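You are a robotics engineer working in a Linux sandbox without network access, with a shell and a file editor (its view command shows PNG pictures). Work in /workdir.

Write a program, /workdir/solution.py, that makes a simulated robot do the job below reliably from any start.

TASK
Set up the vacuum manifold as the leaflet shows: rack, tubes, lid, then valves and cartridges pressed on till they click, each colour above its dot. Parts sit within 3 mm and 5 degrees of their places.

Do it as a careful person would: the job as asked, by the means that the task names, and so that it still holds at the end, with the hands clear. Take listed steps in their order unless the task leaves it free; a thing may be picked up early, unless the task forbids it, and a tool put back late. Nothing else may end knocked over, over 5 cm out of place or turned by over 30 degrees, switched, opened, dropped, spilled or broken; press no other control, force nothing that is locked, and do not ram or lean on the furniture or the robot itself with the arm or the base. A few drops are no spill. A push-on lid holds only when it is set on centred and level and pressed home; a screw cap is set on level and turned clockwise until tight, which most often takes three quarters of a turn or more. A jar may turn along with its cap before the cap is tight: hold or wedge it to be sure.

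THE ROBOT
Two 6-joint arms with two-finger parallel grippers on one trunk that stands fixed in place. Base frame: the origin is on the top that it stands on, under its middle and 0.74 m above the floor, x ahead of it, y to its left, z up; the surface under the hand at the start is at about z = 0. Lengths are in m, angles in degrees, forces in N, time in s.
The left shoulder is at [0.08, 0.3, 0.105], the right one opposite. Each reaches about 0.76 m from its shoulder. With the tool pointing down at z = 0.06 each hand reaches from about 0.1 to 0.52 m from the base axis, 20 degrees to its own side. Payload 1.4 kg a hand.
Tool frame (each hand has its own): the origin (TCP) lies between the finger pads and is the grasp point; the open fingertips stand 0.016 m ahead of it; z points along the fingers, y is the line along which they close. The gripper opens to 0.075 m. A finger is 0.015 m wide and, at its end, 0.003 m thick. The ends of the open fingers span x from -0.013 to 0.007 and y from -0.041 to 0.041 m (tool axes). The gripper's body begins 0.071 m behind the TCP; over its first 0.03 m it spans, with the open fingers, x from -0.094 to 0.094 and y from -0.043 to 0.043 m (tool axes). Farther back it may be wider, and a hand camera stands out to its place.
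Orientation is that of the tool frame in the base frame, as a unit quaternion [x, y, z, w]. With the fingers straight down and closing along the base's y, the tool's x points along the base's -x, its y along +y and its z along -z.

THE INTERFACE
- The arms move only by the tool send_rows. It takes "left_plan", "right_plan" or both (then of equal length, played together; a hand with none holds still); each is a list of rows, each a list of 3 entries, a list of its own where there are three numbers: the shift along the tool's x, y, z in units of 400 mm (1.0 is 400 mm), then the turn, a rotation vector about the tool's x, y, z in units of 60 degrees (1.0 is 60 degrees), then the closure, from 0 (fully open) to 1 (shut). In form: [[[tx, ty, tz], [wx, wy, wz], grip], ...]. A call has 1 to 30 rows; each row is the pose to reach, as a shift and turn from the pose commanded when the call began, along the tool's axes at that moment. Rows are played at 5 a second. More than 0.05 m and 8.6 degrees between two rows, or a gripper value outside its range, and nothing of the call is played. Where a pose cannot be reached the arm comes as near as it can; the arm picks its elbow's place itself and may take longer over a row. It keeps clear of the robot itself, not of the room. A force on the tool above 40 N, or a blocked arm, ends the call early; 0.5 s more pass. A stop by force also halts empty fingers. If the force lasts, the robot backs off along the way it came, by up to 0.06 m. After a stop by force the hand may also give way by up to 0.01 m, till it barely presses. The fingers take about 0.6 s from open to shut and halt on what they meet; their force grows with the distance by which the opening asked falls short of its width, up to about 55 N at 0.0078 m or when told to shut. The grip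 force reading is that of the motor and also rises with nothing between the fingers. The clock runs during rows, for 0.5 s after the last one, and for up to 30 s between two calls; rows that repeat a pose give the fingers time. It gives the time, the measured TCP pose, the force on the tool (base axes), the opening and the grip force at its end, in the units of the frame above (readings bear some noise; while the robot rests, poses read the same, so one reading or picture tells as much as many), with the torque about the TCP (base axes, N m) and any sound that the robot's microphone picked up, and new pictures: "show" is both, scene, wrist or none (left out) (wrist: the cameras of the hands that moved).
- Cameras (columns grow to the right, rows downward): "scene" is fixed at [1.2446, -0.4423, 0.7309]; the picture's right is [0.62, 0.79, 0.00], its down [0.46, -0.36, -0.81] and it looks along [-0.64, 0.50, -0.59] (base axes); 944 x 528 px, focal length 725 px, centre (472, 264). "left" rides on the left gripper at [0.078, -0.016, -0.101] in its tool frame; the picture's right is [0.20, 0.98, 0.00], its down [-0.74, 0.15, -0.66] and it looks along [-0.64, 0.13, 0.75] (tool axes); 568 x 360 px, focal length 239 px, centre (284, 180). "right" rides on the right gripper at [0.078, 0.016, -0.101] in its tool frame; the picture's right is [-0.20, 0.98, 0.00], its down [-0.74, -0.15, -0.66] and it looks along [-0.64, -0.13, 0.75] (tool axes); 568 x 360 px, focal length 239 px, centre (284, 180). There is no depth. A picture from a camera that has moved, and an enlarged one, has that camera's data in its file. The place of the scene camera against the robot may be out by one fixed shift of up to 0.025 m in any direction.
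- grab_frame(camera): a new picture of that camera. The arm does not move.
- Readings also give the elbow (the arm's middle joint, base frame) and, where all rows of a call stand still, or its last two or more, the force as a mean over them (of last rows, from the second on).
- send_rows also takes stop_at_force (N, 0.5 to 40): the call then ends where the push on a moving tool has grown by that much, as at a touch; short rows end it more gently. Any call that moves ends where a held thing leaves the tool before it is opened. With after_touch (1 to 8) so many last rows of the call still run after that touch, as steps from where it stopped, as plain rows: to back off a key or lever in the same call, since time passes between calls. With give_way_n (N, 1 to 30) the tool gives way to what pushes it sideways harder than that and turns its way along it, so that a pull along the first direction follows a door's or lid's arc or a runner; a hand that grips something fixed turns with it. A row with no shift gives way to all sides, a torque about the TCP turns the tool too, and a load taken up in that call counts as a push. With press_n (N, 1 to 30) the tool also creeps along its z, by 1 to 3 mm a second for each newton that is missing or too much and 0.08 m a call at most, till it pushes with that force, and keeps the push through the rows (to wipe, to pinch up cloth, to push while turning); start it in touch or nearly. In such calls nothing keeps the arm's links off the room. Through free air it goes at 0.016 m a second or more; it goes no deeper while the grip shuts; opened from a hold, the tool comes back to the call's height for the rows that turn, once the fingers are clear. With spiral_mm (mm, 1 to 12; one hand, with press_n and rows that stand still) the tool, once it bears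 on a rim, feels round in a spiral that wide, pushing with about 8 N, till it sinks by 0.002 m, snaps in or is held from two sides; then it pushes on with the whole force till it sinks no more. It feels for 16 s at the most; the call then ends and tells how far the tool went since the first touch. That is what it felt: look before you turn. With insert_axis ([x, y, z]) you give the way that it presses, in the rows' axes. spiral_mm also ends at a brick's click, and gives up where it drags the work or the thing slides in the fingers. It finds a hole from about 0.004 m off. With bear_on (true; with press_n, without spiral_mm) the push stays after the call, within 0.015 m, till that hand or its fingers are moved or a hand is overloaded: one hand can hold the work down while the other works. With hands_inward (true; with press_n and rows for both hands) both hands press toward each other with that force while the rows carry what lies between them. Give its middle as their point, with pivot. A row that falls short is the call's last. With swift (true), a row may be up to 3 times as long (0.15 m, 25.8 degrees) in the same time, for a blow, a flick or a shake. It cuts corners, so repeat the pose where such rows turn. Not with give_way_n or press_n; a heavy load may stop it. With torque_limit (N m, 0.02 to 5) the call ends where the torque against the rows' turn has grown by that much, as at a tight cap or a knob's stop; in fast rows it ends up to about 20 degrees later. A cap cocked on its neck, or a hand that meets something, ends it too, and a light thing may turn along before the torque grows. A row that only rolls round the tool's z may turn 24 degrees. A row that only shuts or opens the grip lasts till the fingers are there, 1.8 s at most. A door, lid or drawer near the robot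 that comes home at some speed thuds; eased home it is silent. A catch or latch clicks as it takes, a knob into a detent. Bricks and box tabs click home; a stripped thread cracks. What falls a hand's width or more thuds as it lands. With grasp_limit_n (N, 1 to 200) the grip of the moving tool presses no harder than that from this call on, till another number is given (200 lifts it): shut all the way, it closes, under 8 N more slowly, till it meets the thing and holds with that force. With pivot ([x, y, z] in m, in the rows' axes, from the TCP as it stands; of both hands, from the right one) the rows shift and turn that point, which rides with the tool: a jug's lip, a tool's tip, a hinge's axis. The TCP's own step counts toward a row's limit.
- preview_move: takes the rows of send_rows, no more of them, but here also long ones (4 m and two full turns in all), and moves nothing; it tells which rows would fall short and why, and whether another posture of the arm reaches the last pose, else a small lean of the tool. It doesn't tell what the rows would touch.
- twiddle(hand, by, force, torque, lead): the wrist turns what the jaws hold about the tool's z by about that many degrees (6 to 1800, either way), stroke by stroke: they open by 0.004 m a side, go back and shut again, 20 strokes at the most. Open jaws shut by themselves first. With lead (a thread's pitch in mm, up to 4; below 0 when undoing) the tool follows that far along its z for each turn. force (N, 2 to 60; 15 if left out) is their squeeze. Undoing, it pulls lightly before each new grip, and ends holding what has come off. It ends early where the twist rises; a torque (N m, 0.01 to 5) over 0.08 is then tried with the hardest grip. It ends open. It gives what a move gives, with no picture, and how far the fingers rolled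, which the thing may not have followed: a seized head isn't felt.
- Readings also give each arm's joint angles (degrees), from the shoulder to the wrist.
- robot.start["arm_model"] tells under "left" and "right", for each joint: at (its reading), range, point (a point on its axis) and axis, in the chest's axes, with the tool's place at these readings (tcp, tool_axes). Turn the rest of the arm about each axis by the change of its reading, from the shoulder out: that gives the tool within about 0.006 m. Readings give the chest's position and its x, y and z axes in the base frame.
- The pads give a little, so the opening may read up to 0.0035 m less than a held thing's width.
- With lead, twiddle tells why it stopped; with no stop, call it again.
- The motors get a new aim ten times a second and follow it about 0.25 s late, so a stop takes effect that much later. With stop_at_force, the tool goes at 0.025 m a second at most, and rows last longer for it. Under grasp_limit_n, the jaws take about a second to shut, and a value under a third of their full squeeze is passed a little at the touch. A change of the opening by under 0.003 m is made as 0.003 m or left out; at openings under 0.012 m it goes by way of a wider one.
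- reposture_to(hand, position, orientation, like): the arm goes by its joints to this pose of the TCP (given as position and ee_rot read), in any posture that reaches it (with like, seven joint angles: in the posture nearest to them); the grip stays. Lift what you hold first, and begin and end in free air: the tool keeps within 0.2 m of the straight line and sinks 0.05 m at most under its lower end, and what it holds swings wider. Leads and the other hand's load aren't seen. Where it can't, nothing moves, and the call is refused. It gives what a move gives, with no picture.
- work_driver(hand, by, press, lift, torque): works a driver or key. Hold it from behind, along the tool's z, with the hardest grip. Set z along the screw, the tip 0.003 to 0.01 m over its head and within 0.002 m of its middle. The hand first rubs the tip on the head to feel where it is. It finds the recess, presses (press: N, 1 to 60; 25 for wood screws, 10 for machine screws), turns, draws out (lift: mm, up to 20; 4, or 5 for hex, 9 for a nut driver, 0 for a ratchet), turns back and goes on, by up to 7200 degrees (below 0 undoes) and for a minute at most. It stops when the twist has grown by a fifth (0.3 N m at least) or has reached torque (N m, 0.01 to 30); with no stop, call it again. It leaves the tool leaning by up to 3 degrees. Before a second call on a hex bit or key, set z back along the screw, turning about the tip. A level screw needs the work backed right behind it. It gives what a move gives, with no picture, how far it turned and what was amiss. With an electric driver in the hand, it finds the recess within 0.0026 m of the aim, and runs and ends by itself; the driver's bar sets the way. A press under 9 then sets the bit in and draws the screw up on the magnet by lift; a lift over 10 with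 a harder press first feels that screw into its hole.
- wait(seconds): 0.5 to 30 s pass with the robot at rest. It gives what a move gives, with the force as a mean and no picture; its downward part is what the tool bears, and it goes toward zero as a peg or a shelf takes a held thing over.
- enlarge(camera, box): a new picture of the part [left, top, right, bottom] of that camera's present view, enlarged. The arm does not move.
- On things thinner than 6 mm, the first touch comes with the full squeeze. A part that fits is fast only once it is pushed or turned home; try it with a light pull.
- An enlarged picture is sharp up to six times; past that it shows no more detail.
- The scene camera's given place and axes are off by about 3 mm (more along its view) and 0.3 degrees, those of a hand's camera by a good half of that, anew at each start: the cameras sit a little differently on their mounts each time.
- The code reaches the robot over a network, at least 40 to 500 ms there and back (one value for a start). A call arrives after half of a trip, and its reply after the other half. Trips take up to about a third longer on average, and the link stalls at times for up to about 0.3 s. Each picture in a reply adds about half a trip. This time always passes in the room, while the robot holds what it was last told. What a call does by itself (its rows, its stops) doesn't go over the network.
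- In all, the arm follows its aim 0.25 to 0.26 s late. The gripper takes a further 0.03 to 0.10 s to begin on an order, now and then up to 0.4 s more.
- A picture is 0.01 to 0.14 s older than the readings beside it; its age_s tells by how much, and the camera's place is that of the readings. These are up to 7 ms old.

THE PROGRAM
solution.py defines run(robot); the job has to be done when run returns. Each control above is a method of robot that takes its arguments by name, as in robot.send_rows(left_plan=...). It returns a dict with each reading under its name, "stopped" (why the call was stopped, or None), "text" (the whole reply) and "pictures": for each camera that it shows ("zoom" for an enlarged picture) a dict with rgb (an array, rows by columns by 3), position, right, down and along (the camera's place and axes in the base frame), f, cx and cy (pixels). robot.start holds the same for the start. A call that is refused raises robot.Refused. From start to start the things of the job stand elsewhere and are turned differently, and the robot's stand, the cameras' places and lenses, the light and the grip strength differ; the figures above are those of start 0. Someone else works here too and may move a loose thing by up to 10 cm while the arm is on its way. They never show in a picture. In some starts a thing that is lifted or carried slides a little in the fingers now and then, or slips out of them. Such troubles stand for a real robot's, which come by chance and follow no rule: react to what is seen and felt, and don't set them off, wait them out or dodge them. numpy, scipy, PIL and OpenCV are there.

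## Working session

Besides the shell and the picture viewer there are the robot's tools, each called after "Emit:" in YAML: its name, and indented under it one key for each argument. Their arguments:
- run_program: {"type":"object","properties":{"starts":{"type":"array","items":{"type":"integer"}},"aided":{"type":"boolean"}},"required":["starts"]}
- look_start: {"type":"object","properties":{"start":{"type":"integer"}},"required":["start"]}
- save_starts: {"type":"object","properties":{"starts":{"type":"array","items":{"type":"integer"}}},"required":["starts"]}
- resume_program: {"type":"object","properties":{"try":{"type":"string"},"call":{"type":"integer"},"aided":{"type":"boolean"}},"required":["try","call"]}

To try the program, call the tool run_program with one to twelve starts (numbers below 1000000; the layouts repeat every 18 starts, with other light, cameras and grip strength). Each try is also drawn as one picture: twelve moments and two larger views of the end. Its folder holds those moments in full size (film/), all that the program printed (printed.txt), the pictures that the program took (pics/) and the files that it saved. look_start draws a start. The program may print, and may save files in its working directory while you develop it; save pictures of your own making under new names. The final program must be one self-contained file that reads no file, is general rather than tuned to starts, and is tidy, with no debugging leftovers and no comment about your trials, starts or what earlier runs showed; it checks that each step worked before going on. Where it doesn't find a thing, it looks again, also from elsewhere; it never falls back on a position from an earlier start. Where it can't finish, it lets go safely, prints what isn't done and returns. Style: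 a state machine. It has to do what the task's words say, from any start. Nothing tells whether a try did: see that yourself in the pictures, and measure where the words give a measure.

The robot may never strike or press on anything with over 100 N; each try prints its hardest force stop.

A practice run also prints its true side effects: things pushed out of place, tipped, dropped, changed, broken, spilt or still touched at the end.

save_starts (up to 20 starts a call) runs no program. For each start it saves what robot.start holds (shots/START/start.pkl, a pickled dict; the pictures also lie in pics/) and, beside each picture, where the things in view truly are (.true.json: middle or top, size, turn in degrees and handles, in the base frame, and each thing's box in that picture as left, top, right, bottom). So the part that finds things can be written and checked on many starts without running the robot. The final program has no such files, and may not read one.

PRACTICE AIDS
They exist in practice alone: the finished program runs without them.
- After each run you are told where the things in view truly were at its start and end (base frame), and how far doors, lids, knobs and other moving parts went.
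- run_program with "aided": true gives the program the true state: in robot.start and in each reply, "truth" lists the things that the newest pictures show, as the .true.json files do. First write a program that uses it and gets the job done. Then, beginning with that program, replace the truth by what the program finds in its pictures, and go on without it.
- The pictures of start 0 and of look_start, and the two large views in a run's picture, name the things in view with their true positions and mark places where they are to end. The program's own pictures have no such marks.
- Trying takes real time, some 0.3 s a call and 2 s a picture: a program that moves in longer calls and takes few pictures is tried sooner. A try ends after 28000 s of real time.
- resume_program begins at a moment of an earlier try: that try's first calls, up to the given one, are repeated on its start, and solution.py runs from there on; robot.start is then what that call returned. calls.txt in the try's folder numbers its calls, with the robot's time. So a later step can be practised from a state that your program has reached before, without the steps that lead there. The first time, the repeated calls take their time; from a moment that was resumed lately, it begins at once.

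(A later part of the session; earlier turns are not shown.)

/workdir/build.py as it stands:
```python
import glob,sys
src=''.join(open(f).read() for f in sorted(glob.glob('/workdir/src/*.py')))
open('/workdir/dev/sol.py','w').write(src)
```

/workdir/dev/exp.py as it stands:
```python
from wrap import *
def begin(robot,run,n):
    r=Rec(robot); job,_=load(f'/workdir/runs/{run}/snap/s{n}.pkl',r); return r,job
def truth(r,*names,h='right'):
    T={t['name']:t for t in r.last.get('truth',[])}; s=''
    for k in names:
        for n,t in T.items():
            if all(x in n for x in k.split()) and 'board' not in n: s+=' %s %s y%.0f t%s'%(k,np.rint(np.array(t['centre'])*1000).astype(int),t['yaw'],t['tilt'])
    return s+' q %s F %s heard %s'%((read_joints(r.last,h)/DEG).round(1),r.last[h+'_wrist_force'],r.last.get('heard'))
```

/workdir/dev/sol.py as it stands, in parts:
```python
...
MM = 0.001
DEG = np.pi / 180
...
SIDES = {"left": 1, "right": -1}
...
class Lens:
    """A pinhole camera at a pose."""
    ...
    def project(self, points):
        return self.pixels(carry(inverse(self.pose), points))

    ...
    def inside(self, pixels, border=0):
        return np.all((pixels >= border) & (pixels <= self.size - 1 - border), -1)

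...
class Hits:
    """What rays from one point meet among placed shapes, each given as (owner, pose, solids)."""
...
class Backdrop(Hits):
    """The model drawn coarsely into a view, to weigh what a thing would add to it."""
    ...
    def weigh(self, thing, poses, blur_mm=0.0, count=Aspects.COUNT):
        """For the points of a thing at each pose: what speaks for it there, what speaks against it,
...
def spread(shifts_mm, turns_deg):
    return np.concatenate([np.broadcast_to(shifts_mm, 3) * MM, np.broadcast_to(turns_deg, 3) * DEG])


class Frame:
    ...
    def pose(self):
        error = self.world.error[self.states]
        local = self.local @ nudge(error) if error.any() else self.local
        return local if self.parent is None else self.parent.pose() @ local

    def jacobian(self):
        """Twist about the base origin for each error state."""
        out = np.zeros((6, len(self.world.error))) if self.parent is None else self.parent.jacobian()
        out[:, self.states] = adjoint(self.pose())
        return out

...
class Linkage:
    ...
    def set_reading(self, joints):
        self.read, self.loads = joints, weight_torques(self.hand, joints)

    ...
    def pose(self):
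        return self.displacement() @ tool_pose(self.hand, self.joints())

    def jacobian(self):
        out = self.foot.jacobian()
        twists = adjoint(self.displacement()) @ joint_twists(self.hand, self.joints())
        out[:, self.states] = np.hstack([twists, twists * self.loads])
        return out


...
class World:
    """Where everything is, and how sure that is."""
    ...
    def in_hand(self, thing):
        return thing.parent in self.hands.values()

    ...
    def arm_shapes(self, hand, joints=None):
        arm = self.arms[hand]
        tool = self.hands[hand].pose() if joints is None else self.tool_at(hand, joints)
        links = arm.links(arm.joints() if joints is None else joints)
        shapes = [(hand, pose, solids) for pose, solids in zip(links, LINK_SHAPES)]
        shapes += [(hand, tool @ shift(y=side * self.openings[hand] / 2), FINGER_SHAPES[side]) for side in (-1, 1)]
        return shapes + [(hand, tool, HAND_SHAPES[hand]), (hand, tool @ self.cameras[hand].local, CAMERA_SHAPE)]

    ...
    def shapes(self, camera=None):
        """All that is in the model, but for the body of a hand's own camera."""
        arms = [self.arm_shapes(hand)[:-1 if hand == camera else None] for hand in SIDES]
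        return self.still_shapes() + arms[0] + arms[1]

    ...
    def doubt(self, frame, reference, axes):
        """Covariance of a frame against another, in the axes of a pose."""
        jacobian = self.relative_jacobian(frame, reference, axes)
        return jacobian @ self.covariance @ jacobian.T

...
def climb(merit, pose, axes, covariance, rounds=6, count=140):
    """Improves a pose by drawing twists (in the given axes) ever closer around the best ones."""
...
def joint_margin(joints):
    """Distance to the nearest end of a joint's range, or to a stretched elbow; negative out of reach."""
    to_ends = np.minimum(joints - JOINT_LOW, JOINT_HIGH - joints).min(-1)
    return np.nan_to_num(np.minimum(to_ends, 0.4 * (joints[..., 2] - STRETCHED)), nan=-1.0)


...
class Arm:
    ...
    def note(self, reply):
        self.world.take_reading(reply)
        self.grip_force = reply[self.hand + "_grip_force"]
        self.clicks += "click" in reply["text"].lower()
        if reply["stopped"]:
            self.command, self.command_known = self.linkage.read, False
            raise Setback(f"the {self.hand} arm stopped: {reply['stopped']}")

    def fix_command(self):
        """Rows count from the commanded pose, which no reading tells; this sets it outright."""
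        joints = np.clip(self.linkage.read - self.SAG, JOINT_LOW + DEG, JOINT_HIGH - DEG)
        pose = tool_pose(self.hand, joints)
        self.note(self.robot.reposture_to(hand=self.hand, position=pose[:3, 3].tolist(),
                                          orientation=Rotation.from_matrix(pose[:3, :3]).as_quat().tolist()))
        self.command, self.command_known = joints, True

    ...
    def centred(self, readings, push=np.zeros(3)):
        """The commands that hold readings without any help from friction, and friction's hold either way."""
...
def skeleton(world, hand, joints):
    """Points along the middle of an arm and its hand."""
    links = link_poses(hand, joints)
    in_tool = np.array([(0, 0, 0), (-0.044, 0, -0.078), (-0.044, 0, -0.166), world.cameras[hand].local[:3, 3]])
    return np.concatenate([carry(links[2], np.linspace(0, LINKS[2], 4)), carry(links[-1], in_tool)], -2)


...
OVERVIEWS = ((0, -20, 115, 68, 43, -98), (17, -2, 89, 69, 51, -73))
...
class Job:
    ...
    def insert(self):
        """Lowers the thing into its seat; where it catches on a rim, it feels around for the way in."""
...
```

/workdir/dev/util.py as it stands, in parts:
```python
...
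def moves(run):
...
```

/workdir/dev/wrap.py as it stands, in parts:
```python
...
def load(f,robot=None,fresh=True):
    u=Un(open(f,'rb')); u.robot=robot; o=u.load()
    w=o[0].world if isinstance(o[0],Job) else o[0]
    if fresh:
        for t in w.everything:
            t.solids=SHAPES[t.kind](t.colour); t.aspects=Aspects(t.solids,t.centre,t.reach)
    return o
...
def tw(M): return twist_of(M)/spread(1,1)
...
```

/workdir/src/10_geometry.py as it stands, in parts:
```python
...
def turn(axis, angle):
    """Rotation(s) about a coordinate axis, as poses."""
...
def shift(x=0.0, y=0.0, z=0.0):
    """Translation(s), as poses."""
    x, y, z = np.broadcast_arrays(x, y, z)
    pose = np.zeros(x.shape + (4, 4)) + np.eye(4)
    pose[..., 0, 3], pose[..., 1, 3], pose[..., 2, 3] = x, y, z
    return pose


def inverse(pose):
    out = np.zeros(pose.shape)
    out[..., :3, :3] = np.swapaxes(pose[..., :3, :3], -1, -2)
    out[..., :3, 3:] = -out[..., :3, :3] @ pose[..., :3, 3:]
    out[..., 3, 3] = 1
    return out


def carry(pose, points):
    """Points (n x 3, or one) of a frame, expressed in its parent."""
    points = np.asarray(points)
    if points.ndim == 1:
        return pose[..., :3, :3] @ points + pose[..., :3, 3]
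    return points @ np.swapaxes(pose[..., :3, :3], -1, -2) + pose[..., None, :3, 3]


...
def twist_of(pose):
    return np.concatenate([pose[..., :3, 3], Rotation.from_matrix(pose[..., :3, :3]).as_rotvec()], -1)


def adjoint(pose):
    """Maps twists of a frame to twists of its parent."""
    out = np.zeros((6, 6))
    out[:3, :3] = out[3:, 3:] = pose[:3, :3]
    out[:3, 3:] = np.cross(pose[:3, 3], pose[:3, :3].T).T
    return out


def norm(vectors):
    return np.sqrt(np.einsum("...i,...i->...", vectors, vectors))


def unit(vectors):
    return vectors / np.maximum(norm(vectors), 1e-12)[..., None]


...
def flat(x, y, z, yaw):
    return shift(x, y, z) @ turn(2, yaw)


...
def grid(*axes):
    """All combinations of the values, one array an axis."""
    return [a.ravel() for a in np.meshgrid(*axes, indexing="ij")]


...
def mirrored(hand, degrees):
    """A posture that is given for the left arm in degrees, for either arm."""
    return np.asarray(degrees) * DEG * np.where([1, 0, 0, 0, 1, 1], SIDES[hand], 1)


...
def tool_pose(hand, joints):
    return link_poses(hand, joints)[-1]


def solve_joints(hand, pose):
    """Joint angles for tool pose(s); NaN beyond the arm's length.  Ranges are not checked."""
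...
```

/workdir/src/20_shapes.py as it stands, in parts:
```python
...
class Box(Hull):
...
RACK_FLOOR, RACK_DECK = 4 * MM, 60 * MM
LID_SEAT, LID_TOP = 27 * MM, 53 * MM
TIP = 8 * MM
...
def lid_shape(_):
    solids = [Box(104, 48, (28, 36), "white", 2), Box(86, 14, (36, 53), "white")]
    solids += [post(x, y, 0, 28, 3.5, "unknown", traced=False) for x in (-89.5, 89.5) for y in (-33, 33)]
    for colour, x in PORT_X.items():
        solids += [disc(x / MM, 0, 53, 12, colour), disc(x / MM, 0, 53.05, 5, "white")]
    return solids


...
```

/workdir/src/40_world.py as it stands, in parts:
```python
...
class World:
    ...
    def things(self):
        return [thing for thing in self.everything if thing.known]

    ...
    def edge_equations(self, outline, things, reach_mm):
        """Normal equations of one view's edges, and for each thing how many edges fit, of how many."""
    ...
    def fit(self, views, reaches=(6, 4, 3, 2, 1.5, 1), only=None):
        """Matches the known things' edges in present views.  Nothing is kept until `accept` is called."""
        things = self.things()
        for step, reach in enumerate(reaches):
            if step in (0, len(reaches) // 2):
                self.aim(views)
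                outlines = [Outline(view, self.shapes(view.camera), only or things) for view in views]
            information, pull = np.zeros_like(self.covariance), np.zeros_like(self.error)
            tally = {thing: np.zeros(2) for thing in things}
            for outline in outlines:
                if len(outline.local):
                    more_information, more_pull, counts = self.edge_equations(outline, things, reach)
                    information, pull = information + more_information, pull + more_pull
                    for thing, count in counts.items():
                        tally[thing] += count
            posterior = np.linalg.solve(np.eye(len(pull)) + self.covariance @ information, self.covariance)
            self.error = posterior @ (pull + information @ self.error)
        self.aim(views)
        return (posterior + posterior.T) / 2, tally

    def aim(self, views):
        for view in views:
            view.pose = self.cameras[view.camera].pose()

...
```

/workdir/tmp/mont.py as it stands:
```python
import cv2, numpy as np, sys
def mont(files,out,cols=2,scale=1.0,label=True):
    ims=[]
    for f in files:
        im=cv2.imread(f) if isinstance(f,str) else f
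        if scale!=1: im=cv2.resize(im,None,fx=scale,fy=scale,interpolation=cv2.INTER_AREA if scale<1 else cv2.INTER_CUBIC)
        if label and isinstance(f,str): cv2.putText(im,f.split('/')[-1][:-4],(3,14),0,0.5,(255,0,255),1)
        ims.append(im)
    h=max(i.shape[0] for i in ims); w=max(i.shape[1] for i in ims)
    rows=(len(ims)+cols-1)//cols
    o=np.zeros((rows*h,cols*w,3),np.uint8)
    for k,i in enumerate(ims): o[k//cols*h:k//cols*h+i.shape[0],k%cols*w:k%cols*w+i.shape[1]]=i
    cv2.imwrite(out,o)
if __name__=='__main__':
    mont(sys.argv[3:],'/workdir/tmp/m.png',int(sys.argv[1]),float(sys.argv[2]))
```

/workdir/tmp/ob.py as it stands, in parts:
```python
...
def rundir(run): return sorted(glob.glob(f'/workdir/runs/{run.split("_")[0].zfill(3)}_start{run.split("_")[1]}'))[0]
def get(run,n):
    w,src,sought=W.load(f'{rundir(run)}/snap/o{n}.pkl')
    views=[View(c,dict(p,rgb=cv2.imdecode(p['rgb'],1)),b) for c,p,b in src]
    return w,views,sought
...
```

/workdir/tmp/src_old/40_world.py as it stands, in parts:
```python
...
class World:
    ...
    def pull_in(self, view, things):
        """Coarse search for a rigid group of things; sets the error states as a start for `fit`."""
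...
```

Emit:
resume_program:
  try: "010_start14"
  call: 395
  aided: true

```text
start 14: the program ran to its end; ended at 791 s after 17 calls; force stops 0; side effects: wj flow blue is still touched; picture: runs/012_start14/film.png
truly, at the start (base frame, m): manifold tank middle [0.632, -0.03, 0.062], turned -8.0 degrees; collection rack middle [0.55, 0.172, 0.057], turned 0.0 degrees; manifold lid middle [0.55, 0.295, 0.035], turned 0.0 degrees; red collection tube middle [0.304, 0.088, 0.058], turned 4.0 degrees; yellow collection tube middle [0.2, 0.081, 0.058], turned 4.0 degrees; green collection tube middle [0.356, 0.091, 0.058], turned 4.0 degrees; blue collection tube middle [0.252, 0.085, 0.058], turned 4.0 degrees; red flow valve middle [0.193, -0.089, 0.008], turned 51.0 degrees; red extraction cartridge middle [0.406, 0.033, 0.009], turned 4.0 degrees; yellow flow valve middle [0.365, -0.076, 0.015], turned 175.0 degrees; yellow extraction cartridge middle [0.235, -0.036, 0.028], turned 168.0 degrees; green flow valve middle [0.224, -0.114, 0.015], turned -51.0 degrees; green extraction cartridge middle [0.308, 0.026, 0.045], turned 4.0 degrees; blue flow valve middle [0.277, 0.21, 0.015], turned 84.0 degrees; blue extraction cartridge middle [0.118, 0.004, 0.009], turned 4.0 degrees; lid board middle [0.55, 0.24, 0.004], turned 0.0 degrees
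truly, at the end (base frame, m): manifold tank middle [0.63, -0.033, 0.062], turned -9.0 degrees; collection rack middle [0.608, -0.03, 0.061], turned -9.0 degrees; manifold lid middle [0.607, -0.028, 0.125], turned -9.0 degrees; red collection tube middle [0.543, -0.019, 0.067], turned -59.0 degrees; yellow collection tube middle [0.587, -0.026, 0.067], turned 69.0 degrees; green collection tube middle [0.63, -0.033, 0.067], turned -29.0 degrees; blue collection tube middle [0.674, -0.04, 0.067], turned -30.0 degrees; green extraction cartridge middle [0.308, 0.026, 0.045], turned 4.0 degrees; blue flow valve middle [0.673, -0.039, 0.158], turned 51.0 degrees; blue extraction cartridge middle [0.118, 0.004, 0.009], turned 4.0 degrees; lid board middle [0.55, 0.24, 0.004], turned 0.0 degrees; manifold leaflet middle [0.893, 0.225, 0.133], turned -1.0 degrees; cartridge board middle [0.282, 0.024, 0.023], turned 4.0 degrees
```

```bash
cd /workdir; grep -v TEXT runs/012_start14/trace.txt | cut -c1-250
```

```text
[1 717s] 4 [3.  1.9 5.9] 72  blue valve [674 -36 165] y53 t3 lid [608 -27 125] y-8 t0 tank [632 -30  62] y-8 t0 q [ 17.   42.3  85.7 -41.8 -23.5  -0.6] F [0.8, 0.7, 0.7] heard None
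[2 721s] 6 [3.9 2.5 8.5] 96  blue valve [674 -36 164] y53 t3 lid [608 -27 125] y-8 t0 tank [632 -30  62] y-8 t0 q [ 17.1  42.3  85.7 -41.7 -23.4  -0.6] F [-2.2, -1.4, -0.1] heard None
[3 726s] 8 [ 4.7  3.  11.3] 121  blue valve [674 -36 165] y53 t3 lid [609 -27 125] y-8 t0 tank [632 -30  62] y-8 t0 q [ 17.2  42.4  85.8 -42.  -23.3  -0.6] F [-0.8, -0.6, 0.1] heard None
[4 730s] 10 [ 5.5  3.6 14.1] 145  blue valve [675 -36 165] y52 t3 lid [609 -27 125] y-8 t0 tank [632 -30  62] y-8 t0 q [ 17.2  42.4  85.7 -42.1 -23.1  -0.6] F [-2.0, -0.8, 0.9] heard None
[5 734s] 11 [ 5.9  3.9 15.5] 158  blue valve [675 -36 165] y53 t2 lid [609 -27 125] y-8 t0 tank [632 -30  62] y-8 t0 q [ 17.3  42.4  85.8 -42.4 -23.   -0.6] F [1.3, 0.3, 0.3] heard None
[6 739s] 12 [ 6.4  4.2 17. ] 170  blue valve [675 -36 165] y52 t2 lid [609 -27 125] y-8 t0 tank [632 -30  62] y-8 t0 q [ 17.2  42.5  86.  -42.8 -22.8  -0.6] F [-2.3, -0.8, 0.1] heard None
[7 744s] 13 [ 6.8  4.5 18.4] 182  blue valve [675 -35 165] y52 t2 lid [609 -26 125] y-8 t0 tank [632 -30  62] y-8 t0 q [ 17.2  42.6  86.  -43.2 -22.8  -0.6] F [2.9, 1.0, -0.4] heard None
[8 748s] 14 [ 7.2  4.9 19.8] 195  blue valve [674 -36 162] y52 t2 lid [609 -27 125] y-8 t0 tank [632 -30  62] y-8 t0 q [ 17.3  42.7  86.5 -43.7 -22.5  -0.6] F [-1.8, -0.4, -1.5] heard None
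[9 753s] 15 [ 7.6  5.2 21.3] 207  blue valve [674 -36 162] y52 t2 lid [609 -27 125] y-8 t0 tank [632 -30  62] y-8 t0 q [ 17.3  42.7  86.6 -43.7 -22.5  -0.6] F [1.9, 0.5, 0.8] heard None
[10 759s] 16 [ 8.   5.6 22.7] 219  blue valve [674 -36 162] y52 t2 lid [609 -27 125] y-8 t0 tank [632 -30  62] y-8 t0 q [ 17.5  42.7  86.6 -43.8 -22.4  -0.6] F [0.9, -0.8, 0.1] heard None
[11 765s] 17 [ 8.4  5.9 24.1] 231  blue valve [674 -36 162] y52 t2 lid [609 -27 125] y-8 t0 tank [632 -30  62] y-8 t0 q [ 17.3  42.7  86.6 -43.9 -22.3  -0.6] F [-1.6, 0.8, -0.3] heard None
[12 770s] 18 [ 8.9  6.3 25.5] 244  blue valve [674 -36 162] y52 t2 lid [609 -27 125] y-8 t0 tank [632 -30  62] y-8 t0 q [ 17.3  42.7  86.6 -43.9 -22.3  -0.6] F [-2.8, -0.4, -0.2] heard None
[13 776s] 19 [ 9.5  6.6 26.9] 257  blue valve [674 -36 162] y52 t2 lid [609 -26 125] y-8 t0 tank [632 -30  62] y-8 t0 q [ 17.3  42.7  86.7 -44.  -22.2  -0.6] F [0.5, -0.4, 0.7] heard None
[14 782s] 20 [10.   7.  28.4] 271  blue valve [674 -36 158] y52 t3 lid [609 -27 125] y-8 t0 tank [632 -30  62] y-8 t0 q [ 17.3  43.   86.6 -43.5 -22.2   0.4] F [0.2, 0.4, -0.6] heard snap
[15 788s] 21 [10.5  7.3 29.7] 282  blue valve [674 -36 158] y52 t3 lid [609 -27 125] y-8 t0 tank [632 -30  62] y-8 t0 q [ 17.4  43.   86.6 -43.6 -22.1   0.9] F [-2.8, 0.3, -0.3] heard None
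[16 790s] the right arm stopped: stopped in row 12 (right hand): the arm was blocked (hand on something outside); the commanded pose is now the measured one
[16 790s] 22 [11.   7.7 31.1] 295  blue valve [672 -40 158] y50 t2 lid [607 -29 125] y-10 t0 tank [630 -33  62] y-9 t0 q [ 17.7  42.1  88.7 -44.2 -20.3   1. ] F [-3.0, -2.2, 2.5] heard None
```

```bash
cd /workdir; cat > solution.py <<'E'
import sys; sys.path.insert(0,'/workdir/dev')
from exp import *
def run(robot):
    r,job=begin(robot,'010_start14',69); a=job.arm
    def press(prof,swift):
        F=-np.array([0]+list(prof)+[0.])[:,None]*UP
        readings=np.tile(a.linkage.read,(len(F),1))
        c,f=a.centred(readings,F); c+=np.clip(c-c[0],-f,f)
        try:
            tws=twist_of(inverse(tool_pose(a.hand,a.command))@tool_pose(a.hand,c[1:]))
            rep=r.send_rows(right_plan=[[(t[:3]/.4).tolist(),(t[3:]/60/DEG).tolist(),a.closure] for t in tws],swift=swift); a.command=c[-1]; a.note(rep)
        except Setback as e: r.say(e)
        r.say(prof,truth(r,'blue valve','lid','tank'))
        if not a.command_known: a.fix_command()
    for F in (20,21,22,23,24,26,28,30): press((4,9,14,19,19,F,19,14,9,4),True)
    for F in (22,24,26,28,30): press((4,9,14,19,19,F,F,19,14,9,4),True)
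    for F in (23,25): press((4,9,14,19,19,F,F,F,19,14,9,4),True)
E
```

```text
(no output)
```

Emit:
resume_program:
  try: "010_start14"
  call: 395
  aided: true

```text
start 14: the program ran to its end; ended at 759 s after 21 calls; force stops 0; side effects: wj flow blue is still touched; picture: runs/013_start14/film.png
truly, at the start (base frame, m): manifold tank middle [0.632, -0.03, 0.062], turned -8.0 degrees; collection rack middle [0.55, 0.172, 0.057], turned 0.0 degrees; manifold lid middle [0.55, 0.295, 0.035], turned 0.0 degrees; red collection tube middle [0.304, 0.088, 0.058], turned 4.0 degrees; yellow collection tube middle [0.2, 0.081, 0.058], turned 4.0 degrees; green collection tube middle [0.356, 0.091, 0.058], turned 4.0 degrees; blue collection tube middle [0.252, 0.085, 0.058], turned 4.0 degrees; red flow valve middle [0.193, -0.089, 0.008], turned 51.0 degrees; red extraction cartridge middle [0.406, 0.033, 0.009], turned 4.0 degrees; yellow flow valve middle [0.365, -0.076, 0.015], turned 175.0 degrees; yellow extraction cartridge middle [0.235, -0.036, 0.028], turned 168.0 degrees; green flow valve middle [0.224, -0.114, 0.015], turned -51.0 degrees; green extraction cartridge middle [0.308, 0.026, 0.045], turned 4.0 degrees; blue flow valve middle [0.277, 0.21, 0.015], turned 84.0 degrees; blue extraction cartridge middle [0.118, 0.004, 0.009], turned 4.0 degrees; lid board middle [0.55, 0.24, 0.004], turned 0.0 degrees
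truly, at the end (base frame, m): manifold tank middle [0.609, -0.061, 0.062], turned -17.0 degrees; collection rack middle [0.587, -0.054, 0.061], turned -17.0 degrees; manifold lid middle [0.589, -0.053, 0.125], turned -17.0 degrees; red collection tube middle [0.525, -0.035, 0.067], turned -68.0 degrees; yellow collection tube middle [0.567, -0.048, 0.067], turned 61.0 degrees; green collection tube middle [0.608, -0.061, 0.067], turned -37.0 degrees; blue collection tube middle [0.651, -0.074, 0.067], turned -39.0 degrees; yellow extraction cartridge middle [0.235, -0.036, 0.028], turned 168.0 degrees; green extraction cartridge middle [0.308, 0.026, 0.045], turned 4.0 degrees; blue flow valve middle [0.651, -0.073, 0.158], turned 48.0 degrees; blue extraction cartridge middle [0.118, 0.004, 0.009], turned 4.0 degrees; lid board middle [0.55, 0.24, 0.004], turned 0.0 degrees; manifold leaflet middle [0.893, 0.225, 0.133], turned -1.0 degrees; cartridge board middle [0.282, 0.024, 0.023], turned 4.0 degrees
```

```bash
cd /workdir; grep -v TEXT runs/013_start14/trace.txt | cut -c1-250
```

```text
[1 716s] (4, 9, 14, 19, 19, 20, 19, 14, 9, 4)  blue valve [674 -36 161] y53 t3 lid [608 -27 125] y-9 t0 tank [632 -30  62] y-8 t0 q [ 17.1  42.4  85.9 -41.7 -23.5  -0.6] F [1.8, 1.0, 0.3] heard None
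[2 719s] (4, 9, 14, 19, 19, 21, 19, 14, 9, 4)  blue valve [674 -37 162] y52 t3 lid [608 -27 125] y-9 t0 tank [632 -30  62] y-8 t0 q [ 17.   42.5  86.2 -42.3 -23.3  -0.6] F [0.0, 0.7, 0.0] heard None
[3 722s] (4, 9, 14, 19, 19, 22, 19, 14, 9, 4)  blue valve [674 -37 158] y52 t3 lid [608 -27 125] y-9 t0 tank [632 -30  62] y-8 t0 q [ 17.   42.7  86.3 -42.3 -23.1  -0.5] F [0.0, 0.1, -1.0] heard snap
[4 725s] (4, 9, 14, 19, 19, 23, 19, 14, 9, 4)  blue valve [674 -37 158] y52 t3 lid [608 -27 125] y-9 t0 tank [632 -30  62] y-8 t0 q [ 17.1  42.7  86.3 -42.3 -23.   -0.4] F [-3.3, -1.1, 0.0] heard None
[5 728s] (4, 9, 14, 19, 19, 24, 19, 14, 9, 4)  blue valve [674 -37 158] y53 t3 lid [608 -27 125] y-9 t0 tank [632 -30  62] y-8 t0 q [ 17.1  42.8  86.2 -42.2 -23.3  -0.4] F [-3.3, -0.5, -0.9] heard None
[6 731s] (4, 9, 14, 19, 19, 26, 19, 14, 9, 4)  blue valve [674 -37 158] y52 t3 lid [608 -27 125] y-9 t0 tank [632 -30  62] y-8 t0 q [ 17.1  42.7  86.4 -42.5 -23.   -0.3] F [-3.4, -0.4, -1.3] heard None
[7 734s] (4, 9, 14, 19, 19, 28, 19, 14, 9, 4)  blue valve [674 -37 158] y52 t2 lid [608 -27 125] y-9 t0 tank [632 -30  62] y-8 t0 q [ 17.3  42.6  86.7 -42.8 -22.4  -0.1] F [1.2, 0.8, -0.2] heard None
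[8 736s] (4, 9, 14, 19, 19, 30, 19, 14, 9, 4)  blue valve [674 -37 158] y52 t2 lid [608 -27 125] y-9 t0 tank [632 -31  62] y-8 t0 q [ 17.2  42.5  87.1 -43.1 -21.8   0.2] F [4.4, 1.9, 0.3] heard None
[9 740s] (4, 9, 14, 19, 19, 22, 22, 19, 14, 9, 4)  blue valve [674 -37 158] y52 t2 lid [608 -27 125] y-9 t0 tank [632 -31  62] y-8 t0 q [ 17.3  42.6  86.9 -43.1 -21.8   0.3] F [-3.8, -0.7, -2.4] heard None
[10 742s] the right arm stopped: stopped in row 9 (right hand): the arm was blocked; the commanded pose is now the measured one
[10 742s] (4, 9, 14, 19, 19, 24, 24, 19, 14, 9, 4)  blue valve [673 -39 158] y51 t1 lid [608 -29 125] y-9 t0 tank [631 -32  62] y-9 t0 q [ 17.5  42.2  88.3 -43.5 -20.5   0.5] F [5.4, 3.6, -0.2] heard None
[12 745s] the right arm stopped: stopped in row 8 (right hand): the arm was blocked (hand on something outside); the commanded pose is now the measured one
[12 745s] (4, 9, 14, 19, 19, 26, 26, 19, 14, 9, 4)  blue valve [669 -45 158] y49 t2 lid [604 -33 125] y-11 t0 tank [627 -36  62] y-10 t0 q [ 17.5  40.6  90.9 -44.2 -18.7   0.4] F [-4.5, -2.0, 0.6] heard None
[14 748s] the right arm stopped: stopped in row 8 (right hand): the arm was blocked (hand on something outside); the commanded pose is now the measured one
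[14 748s] (4, 9, 14, 19, 19, 28, 28, 19, 14, 9, 4)  blue valve [663 -52 158] y49 t2 lid [599 -38 125] y-12 t0 tank [622 -43  62] y-12 t0 q [ 17.3  38.8  93.4 -44.2 -18.3   0. ] F [-5.4, -2.1, 3.0] heard None
[16 752s] the right arm stopped: stopped in row 8 (right hand): the arm was blocked; the commanded pose is now the measured one
[16 752s] (4, 9, 14, 19, 19, 30, 30, 19, 14, 9, 4)  blue valve [656 -61 158] y49 t2 lid [593 -44 125] y-14 t0 tank [614 -51  62] y-14 t0 q [ 16.7  36.7  96.2 -44.1 -18.7  -0.5] F [-15.1, -7.0, 3.9] heard None
[18 755s] the right arm stopped: stopped in row 8 (right hand): the arm was blocked; the commanded pose is now the measured one
[18 755s] (4, 9, 14, 19, 19, 23, 23, 23, 19, 14, 9, 4)  blue valve [654 -66 158] y48 t2 lid [591 -49 125] y-15 t0 tank [614 -54  62] y-15 t0 q [ 16.4  36.2  98.2 -46.  -18.2  -0.5] F [4.0, 1.5, 2.7] heard None
[20 758s] the right arm stopped: stopped in row 9 (right hand): the arm was blocked; the commanded pose is now the measured one
[20 758s] (4, 9, 14, 19, 19, 25, 25, 25, 19, 14, 9, 4)  blue valve [649 -74 158] y47 t3 lid [586 -54 125] y-17 t0 tank [609 -61  62] y-17 t0 q [ 16.4  34.4 100.7 -46.4 -16.9  -0.7] F [-6.4, -1.3, 2.1] heard None
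```

```bash
cd /workdir; python3 - <<'E'
p='src/40_world.py'; s=open(p).read()
s=s.replace('''            tally = {thing: np.zeros(2) for thing in things}
            for outline in outlines:
                if len(outline.local):
                    more_information, more_pull, counts = self.edge_equations(outline, things, reach)
                    information, pull = information + more_information, pull + more_pull
                    for thing, count in counts.items():
                        tally[thing] += count
''','''            tally = {view: {} for view in views}
            for outline in outlines:
                if len(outline.local):
                    more_information, more_pull, tally[outline.view] = self.edge_equations(outline, things, reach)
                    information, pull = information + more_information, pull + more_pull
''')
open(p,'w').write(s)
p='src/20_shapes.py'; s=open(p).read()
s=s.replace("LID_SEAT, LID_TOP = 27 * MM","LID_SEAT, LID_TOP = 25.5 * MM")
s=s.replace('''Box(86, 14, (36, 53), "white")]''','''Box(86, 14, (36, 53), "white"),
              Box(102, 46, (25.5, 28), "dark", traced=False)]''')
open(p,'w').write(s)
E
python3 build.py; cat > tmp/st.py <<'E'
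from ob import *
for run in sys.argv[1:]:
    for f in sorted(glob.glob(rundir(run)+'/snap/o*.pkl'),key=lambda f:int(f.split('/o')[-1][:-4])):
        n=f.split('/o')[-1][:-4]; w,views,sought=get(run,n)
        if not w.things(): continue
        w.aim(views); pull_in(w,views); _,tally=w.fit(views); s=''
        for v,t in tally.items():
            tot=sum(t.values(),np.zeros(2)); s+=' | %s %d/%d'%(v.camera[0],100*tot[0]/max(tot[1],1),tot[1])
            for th in (w.tank,w.lid,w.rack,w.stand):
                if th in t and t[th][1]>20: s+=' %s%d'%(th.kind[0].upper(),100*t[th][0]/t[th][1])
        print(run,n,s)
E
python3 tmp/st.py 9_17 | head -24; python3 tmp/st.py 9_14 | awk 'NR%3==0'; python3 tmp/st.py 10_14 | head -10
```

```text
9_17 7  | s 90/537 S94 | l 90/548 S97 | r 93/446 S96
9_17 12  | s 87/798 T88 L80 R86 S93 | l 89/606 T76 L92 R97 S98 | r 94/318 T77 S100
9_17 16  | l 17/109 T60 L7 R0 | s 72/551 T68 L79 R74
9_17 28  | l 64/74 R64 | s 33/185 T97 R14 | r 14/447 T15 L14 R16 S4
9_17 35  | l 62/78 R62 | s 39/175 T97 R22 | r 15/445 T10 L16 R10 S16
9_17 42  | l 66/75 R66 | s 31/185 T97 R11 | r 14/456 T14 L18 R6 S4
9_17 49  | l 44/72 R44 | s 94/175 T97 R93 | r 55/456 T51 L20 R73 S82
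9_17 56  | l 66/68 R66 | s 92/178 T97 R91 | r 73/435 T67 L91 R68 S98
9_17 64  | l 46/62 R48 | s 58/418 T48 R67 | r 64/325 T60 R65
9_17 70  | r 25/218 T23 L30 | s 91/527 S93
9_17 73  | r 42/261 T6 L58 R69 S30 | s 85/520 S90
9_17 77  | l 60/371 T2 L78 | s 72/408 L87 S80
9_17 80  | r 26/265 L21 | s 90/551 S90
9_17 83  | r 34/305 T6 L47 R39 S38 | s 91/471 S90
9_17 87  | l 67/277 T100 L70 R81 | s 86/374 L86
9_17 92  | s 84/1077 T62 L62 R86 S92 | s 80/755 T60 L90 R80 S80 | l 90/153 L94 R68 | r 8/12
9_17 96  | r 67/331 T0 L82 | s 83/442 L87
9_17 102  | s 86/1097 T63 L62 R88 S95 | s 81/782 T59 L90 R78 S83 | l 88/157 L92 R63 | r 18/11
9_17 105  | r 25/286 T10 L27 | s 91/424 S95
9_17 116  | r 55/38 | s 73/107 R70 | l 20/176 T6 R22
9_17 123  | r 52/38 | s 47/213 T40 R66 | l 25/256 T3 R31
9_17 130  | r 72/40 | s 72/144 R72 | l 21/305 R20
9_17 137  | r 61/71 R56 | s 77/168 R77 | l 24/322 R21
9_17 144  | r 65/32 | s 46/141 R46 | l 23/319 R21
9_14 16  | l 29/146 T7 L23 R64 | s 75/791 T100 L85 R61 S91
9_14 43  | l 73/96 R73 | s 87/879 T100 L90 R82 S99 | r 76/319 T98 L87 R56
9_14 65  | l 73/56 R72 | s 85/355 T98 R85 | r 81/442 T97 L85 R75 S89
9_14 90  | r 49/71 T50 | s 85/356 T95 R80 | l 86/302 T89 R84
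9_14 111  | r 55/52 T63 | s 86/389 T94 R81 S91 | l 85/304 T93 R82
9_14 135  | r 60/35 | s 84/887 T100 L93 R66 S97 | l 83/258 T95 R74
9_14 156  | r 81/125 T95 R57 | s 79/502 T96 R50 S95 | l 86/292 T94 R82
9_14 176  | l 49/513 T72 R49 S28 | s 75/318 S100
9_14 201  | l 63/146 R70 | s 78/708 T69 R70 S98 | r 74/207 T98 R58
9_14 223  | l 51/141 R39 | s 69/592 T62 R57 S96 | r 64/179 T84 R42
9_14 245  | r 85/218 T96 R88 | s 74/928 T36 R55 S99 | l 74/493 T66 R83 S92
9_14 266  | r 75/190 T95 R84 | s 79/1000 T83 L92 R63 S99 | l 79/479 T91 R75 S92
9_14 290  | l 70/90 L100 | s 71/738 T100 L44 R67 S97 | r 49/486 T100 L5 R18 S88
9_14 311  | l 69/110 L74 | s 88/679 T100 L95 R70 S97 | r 57/495 T100 L37 R21 S88
9_14 332  | r 76/125 S78 | s 95/307 S100
10_14 6  | r 75/125 S75 | s 96/307 S100
10_14 17  | r 71/38 | s 86/297 S98
10_14 24  | r 90/33 | s 84/273
10_14 35  | r 47/67 L100 | s 87/204 T100 L91 | l 82/275 L90
10_14 42  | r 38/158 L17 | s 94/203 T100 L94 | l 81/266 L86
10_14 47  | r 38/140 L14 | s 92/211 T100 L90 | l 82/274 L87
10_14 57  | r 52/112 L96 | s 50/212 T100 L23 | l 45/397 L57 R1
10_14 64  | r 45/148 L89 | s 56/206 T100 L25 | l 55/454 L63 R8
10_14 80  | r 22/192 T38 L23 | s 14/204 T5 L5 | l 27/385 T3 L50 R19
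10_14 87  | r 22/144 L18 | s 8/478 T0 L0 | l 8/292 L3
```

```bash
cd /workdir; cat > tmp/pi.py <<'E'
from ob import *
for a in sys.argv[1:]:
    run,ns=a.split(':')
    for n in ns.split(','):
        w,views,sought=get(run,n); w.aim(views)
        for v in views:
            if v.camera=='scene': continue
            cam=w.cameras[v.camera]; axes=shift(*carry(v.pose,(0,0,.2))); C=w.doubt(w.stand,cam,axes)
            things=[t for t in w.things() if not w.in_hand(t) and t is not w.leaflet]
            b=Backdrop(v,[s for s in w.shapes(v.camera) if s[0] not in things]); t0=time.time()
            things=[t for t in things if b.weigh(t,t.pose()[None])[2].sum()>0.1]
            def merit(moves,c):
                return sum((p-a).sum(1) for p,a,_,_ in [b.weigh(t,moves@t.pose(),10*c**2,100) for t in things])
            if not things: continue
            val,best=climb(merit,np.eye(4),axes,2*C+np.diag(spread(5,0.8)**2),8,300)
            print(run,n,v.camera,(w.arms[v.camera].read/DEG).round(),'sig',np.sqrt(np.diag(C))/spread(1,1),'%.2f->%.2f'%(merit(np.eye(4)[None],0)[0],val),W.tw(inverse(axes)@best@axes),len(things),'%.1fs'%(time.time()-t0))
    for h in SIDES: print(w.arms[h].values/DEG,np.sqrt(np.diag(w.covariance)[w.arms[h].states])/DEG)
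E
python3 tmp/pi.py 9_17:16,28,70,116 9_14:16,176 9_10:16
```

```text
9_17 16 left [-18.  13.  99.  14. -14. -14.] sig [3.2 5.1 5.8 1.  1.  0.7] 0.08->0.25 [  8.4  -7.1 -12.   -0.1   0.7  -0. ] 3 0.2s
9_17 28 right [ -5.  44.  46.  64. -63.  96.] sig [2.2 3.7 6.1 0.4 0.7 0.4] 0.41->1.86 [-4.2  5.6  7.1 -0.8 -0.4 -1. ] 5 0.2s
9_17 70 right [ 50.  -0. 132. -25. -18.  -2.] sig [4.5 2.9 5.  0.9 0.6 0.7] 0.77->2.33 [ 7.1  4.1  1.1 -0.9 -0.2  0.8] 5 0.2s
9_17 116 left [ 3. 26. 85. 18. 52. 78.] sig [1.9 1.8 1.5 0.4 0.4 0.4] 0.27->0.48 [-10.5 -19.    1.    4.3  -0.4   2.4] 2 0.1s
[-0.6 -0.8  1.1  2.1 -0.4  3.4  0.   0.1 -0.1 -0.1 -0.9  0. ] [0.3 0.4 0.7 0.5 0.2 0.3 0.  0.  0.1 0.4 0.8 1. ]
[-0.4  0.2 -0.4  0.6 -1.  -2.3  0.   0.  -0.  -0.  -1.2  0. ] [0.4 0.4 0.6 0.5 0.3 0.3 0.  0.  0.1 0.4 0.8 1. ]
9_14 16 left [-20.   9. 113. -10. -18.  -7.] sig [3.7 5.  5.7 1.2 1.  0.7] 0.07->0.25 [ 13.7  -1.2 -14.3   1.6   6.4  -3.8] 3 0.2s
9_14 176 left [-47. -49. 146.  23.  20.  13.] sig [1.6 1.9 2.2 0.4 0.4 0.4] 2.42->4.11 [ 1.2 -2.4  3.2 -0.1  0.3 -0.2] 13 0.4s
[-0.  -1.   0.1  1.9 -0.5 -1.2  0.   0.1  0.   0.2  1.  -0. ] [0.3 0.4 0.6 0.5 0.2 0.3 0.  0.  0.1 0.4 0.8 1. ]
[ 0.5 -1.   0.4 -0.4  0.9  1.9  0.   0.1  0.   0.4  0.3  0. ] [0.3 0.4 0.6 0.5 0.3 0.3 0.  0.  0.1 0.3 1.  1. ]
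9_10 16 left [-3. 30. 72. 37. 41. 39.] sig [3.4 4.1 5.9 0.6 0.7 0.5] 0.21->0.58 [  6.  -23.8  -7.    0.5  -2.4  -1.3] 3 0.1s
[-0.5 -0.   0.7  0.7 -1.2 -1.9  0.   0.   0.   0.1 -0.  -0. ] [0.7 0.8 0.8 1.1 0.7 0.9 0.  0.1 0.1 0.7 1.5 1. ]
[ 0.5 -0.5 -0.2  0.6  2.2  1.1  0.   0.  -0.   0.2  0.2  0. ] [0.7 0.9 0.9 1.1 0.7 0.9 0.  0.1 0.1 0.7 1.5 1. ]
```

```bash
cd /workdir; sed -n 1,60p tmp/cal3.py; ls runs/004_start13 runs/006_start20; sed -n 1,40p tmp/surv.py
```

```text
from cal2 import *
for (run,h),D in S.items():
    L=pickle.load(open(f'runs/{run}/log.pkl','rb')); Q={l['n']:read_joints(l['r'],h) for l in L if 'left_position' in l['r']}
    N=sorted(Q)
    for d in D:
        J=d['F']['off']/3; g=weight_torques(h,d['q']); d['g']=g; d['J']=J
        for b in (0.3,0.7,1.2):
            s=np.zeros(6)
            for n0,n1 in zip(N,N[1:]):
                if n1<=d['n']: s=np.clip(s-(Q[n1]-Q[n0])/DEG/b,-1,1)
            d['F'][f'play{b}']=J*s; d['s']=s
        lag=(solve_joints(h,d['cmd'])-d['q']); d['lag']=lag/DEG
        tau=lag*[80,80,80,10,10,10]; d['tau']=tau-g
        d['F']['tau']=J*lag/DEG
        for k in (.03,.1,.3): d['F'][f'mot{k}']=J*np.tanh((tau-g)/k)
if __name__=='__main__':
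  b=['off','mount','base']
  for keys in [b+k for k in (['lag'],['tau'],['play0.3'],['play0.7'],['play1.2'],['mot0.03'],['mot0.1'],['mot0.3'])]+[b+['play0.7',k] for k in ('grav','sgn','gain','sin','geo','tau','mot0.1')]+[b+['play0.7','grav',k] for k in ('sgn','gain','sin','sin2','geo','tau','mot0.1')]:
    o=[fit(D,keys) for D in S.values()]
    print(keys[3:],np.array([a[2] for a in o]),1.48*np.median(np.abs(np.vstack([a[1] for a in o])),0))
  for k,D in S.items():
    x,R,e=fit(D,b+['play0.7','grav']); print(k,'off',x[:6]*3,'mount',x[6:9]*1.5,x[9:12]*.2,'base',x[12:15]*2,x[15:18]*.5,'\n    play',x[18:24],'grav',x[24:]*[.1,.3,.3,1,1,1])
runs/004_start13:
calls.txt
film
film.png
log.pkl
pics
printed.txt
solution.py

runs/006_start20:
calls.txt
film
film.png
log.pkl
pics
printed.txt
solution.py
import sys; sys.path.insert(0,'/workdir/dev')
from util import *
st=pickle.load(open('shots/0/start.pkl','rb')); w=World(st)
rng=np.random.default_rng(0)
h='left'; v=View(h,st['pictures'][h])
def cover(q,P):
    w.arms[h].set_reading(q); v.pose=w.cameras[h].pose(); e=v.pose[:3,3]
    ins=v.inside(v.project(P),10)&(carry(inverse(v.pose),P)[:,2]>0.05)
    if ins.mean()<0.6: return 0,0
    H=Hits(w.arm_shapes(h)[:-1],e,unit(P-e)); vis=ins&(H.depth>norm(P-e)-0.01)
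    return vis.mean()**3*np.mean(vis*np.sqrt(e[2]/norm(P-e))/norm(P-e)**0.5),vis.mean()
for name,(xr,yr) in dict(near=((0.0,0.45),(-0.1,0.3)),nearR=((0.08,0.5),(-0.12,0.2)),far=((0.25,0.72),(-0.08,0.42)),farR=((0.25,0.75),(-0.2,0.15))).items():
    P=np.stack(grid(np.linspace(*xr,10),np.linspace(*yr,10),[0.01]),-1); R=[]
    for k in range(15000):
        q=rng.uniform([-60,-40,30,20,-60,-110],[30,50,120,80,60,110])*DEG
        T=tool_pose(h,q); C=T@w.cameras[h].local
        if min(T[2,3],C[2,3]-.02)<0.2 or T[0,3]>0.47 or T[1,3]<0.12 or T[0,3]<0.15 or C[1,3]>0.4 or C[0,3]<0.15: continue
        R.append((*cover(q,P),q,T,C))
    R.sort(key=lambda r:-r[0]); print(name)
    for s,c,q,T,C in R[:5]: print(round(s,2),c,(q/DEG).round(),T[:3,3],C[:3,3],C[:3,2])
for i in range(18):
    p=json.load(open(f'shots/{i}/pics/000_scene.json')); print(i,np.array(p['position']),np.array(p['along']),round(p['f']))
```

```bash
cd /workdir; cat > tmp/surv2.py <<'E'
import sys; sys.path.insert(0,'/workdir/dev')
from util import *
st=pickle.load(open('shots/0/start.pkl','rb')); w=World(st)
rng=np.random.default_rng(0)
h='left'; v=Lens(st['pictures'][h]); A=w.arms[h]; idx=np.r_[np.arange(A.foot.states.start,A.foot.states.stop),np.arange(A.states.start,A.states.stop)]
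P0=w.covariance[np.ix_(idx,idx)]
def J(q):
    A.set_reading(q); return (adjoint(inverse(A.pose()))@A.jacobian())[:,idx]
G=np.stack(grid(np.linspace(0.15,0.68,9),np.linspace(-0.1,0.12,4),[0.02]),-1)
def cover(q):
    A.set_reading(q); v.pose=w.cameras[h].pose(); e=v.pose[:3,3]
    ins=v.inside(v.project(G),10)&(carry(inverse(v.pose),G)[:,2]>0.05)&(e[2]/norm(G-e)>0.35)
    if ins.mean()<0.5: return 0
    H=Hits(w.arm_shapes(h)[:-1],e,unit(G-e)); return (ins&(H.depth>norm(G-e)-0.01)).mean()
Q=rng.uniform([-75,-50,45,-30,-70,-110],[30,45,145,80,70,110],(200000,6))*DEG
B=skeleton(w,h,Q); ok=(B[...,2].min(1)>0.19)&(B[...,1].min(1)>0.1)&(B[...,1].max(1)<0.45)&(B[...,0].max(1)<0.68)&(B[:,4:,0].min(1)>0.16)
Q=Q[ok][:25000]; cv=np.array([cover(q) for q in Q]); Q,cv=Q[cv>0.6],cv[cv>0.6]; print(len(Q))
Js=np.array([J(q) for q in Q])
T=flat(rng.uniform(.12,.7,600),rng.uniform(-.12,.33,600),rng.choice([.02,.1,.17],600),rng.uniform(-1.5,.5,600))@turn(1,np.pi-rng.uniform(0,90,600)*DEG)@turn(2,rng.normal(0,.4,600))
W_=solve_joints(h,T); W_=W_[joint_margin(W_)>.1]; Jw=np.array([J(q) for q in W_]); M=np.einsum('nij,nik->jk',Jw[:,:3],Jw[:,:3])/len(Jw); Mr=np.einsum('nij,nik->jk',Jw[:,3:],Jw[:,3:])/len(Jw)
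R=np.diag(spread(1.5,.35)**2)
def post(Jl):
    I=np.linalg.inv(P0)+sum(j.T@np.linalg.inv(R)@j for j in Jl); return I
fixed=[J(mirrored(h,o)) for o in OVERVIEWS]
Ic=np.swapaxes(Js,1,2)@np.linalg.inv(R)@Js
for n in (0,3,4,5):
    ch=list(range(n))
    for it in range(3):
        for k in range(n):
            I=post(fixed+[Js[c] for i,c in enumerate(ch) if i!=k]); ch[k]=np.argmin(np.einsum('nij,ij->n',np.linalg.inv(I+Ic),M+Mr*.01)*(1.3-.3*cv))
    P=np.linalg.inv(post(fixed+[Js[c] for c in ch])); print(n,'rms mm %.1f deg %.2f'%(np.sqrt((P*M).sum())*1e3,np.sqrt((P*Mr).sum())/DEG))
    for c in ch: print('  ',(Q[c]/DEG).round(),'%.2f'%cv[c],tool_pose(h,Q[c])[:3,3],(tool_pose(h,Q[c])@w.cameras[h].local)[:3,3])
E
python3 tmp/surv2.py
```

```text
1033
0 rms mm 7.4 deg 1.44
3 rms mm 2.6 deg 0.47
   [ -1.  31.  50.  55.  43. 109.] 0.72 [0.61 0.2  0.27] [0.61 0.33 0.3 ]
   [-60. -25. 124.  41. -37.  70.] 0.72 [0.31 0.14 0.22] [0.25 0.23 0.28]
   [ 24.  -0. 117.  69.  68. -68.] 0.97 [0.35 0.24 0.22] [0.32 0.3  0.33]
4 rms mm 2.3 deg 0.42
   [ 24.  -0. 117.  69.  68. -68.] 0.97 [0.35 0.24 0.22] [0.32 0.3  0.33]
   [-60. -25. 124.  41. -37.  70.] 0.72 [0.31 0.14 0.22] [0.25 0.23 0.28]
   [ -6. -11.  47.  71.  11. 105.] 0.72 [0.36 0.28 0.54] [0.29 0.38 0.57]
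   [ -1.  31.  50.  55.  43. 109.] 0.72 [0.61 0.2  0.27] [0.61 0.33 0.3 ]
5 rms mm 2.2 deg 0.36
   [ -1.  31.  50.  55.  43. 109.] 0.72 [0.61 0.2  0.27] [0.61 0.33 0.3 ]
   [-60. -10.  88.  80. -37.  83.] 0.81 [0.31 0.14 0.31] [0.27 0.2  0.41]
   [ -6. -11.  47.  71.  11. 105.] 0.72 [0.36 0.28 0.54] [0.29 0.38 0.57]
   [-60. -25. 124.  41. -37.  70.] 0.72 [0.31 0.14 0.22] [0.25 0.23 0.28]
   [ 24.  -0. 117.  69.  68. -68.] 0.97 [0.35 0.24 0.22] [0.32 0.3  0.33]
```

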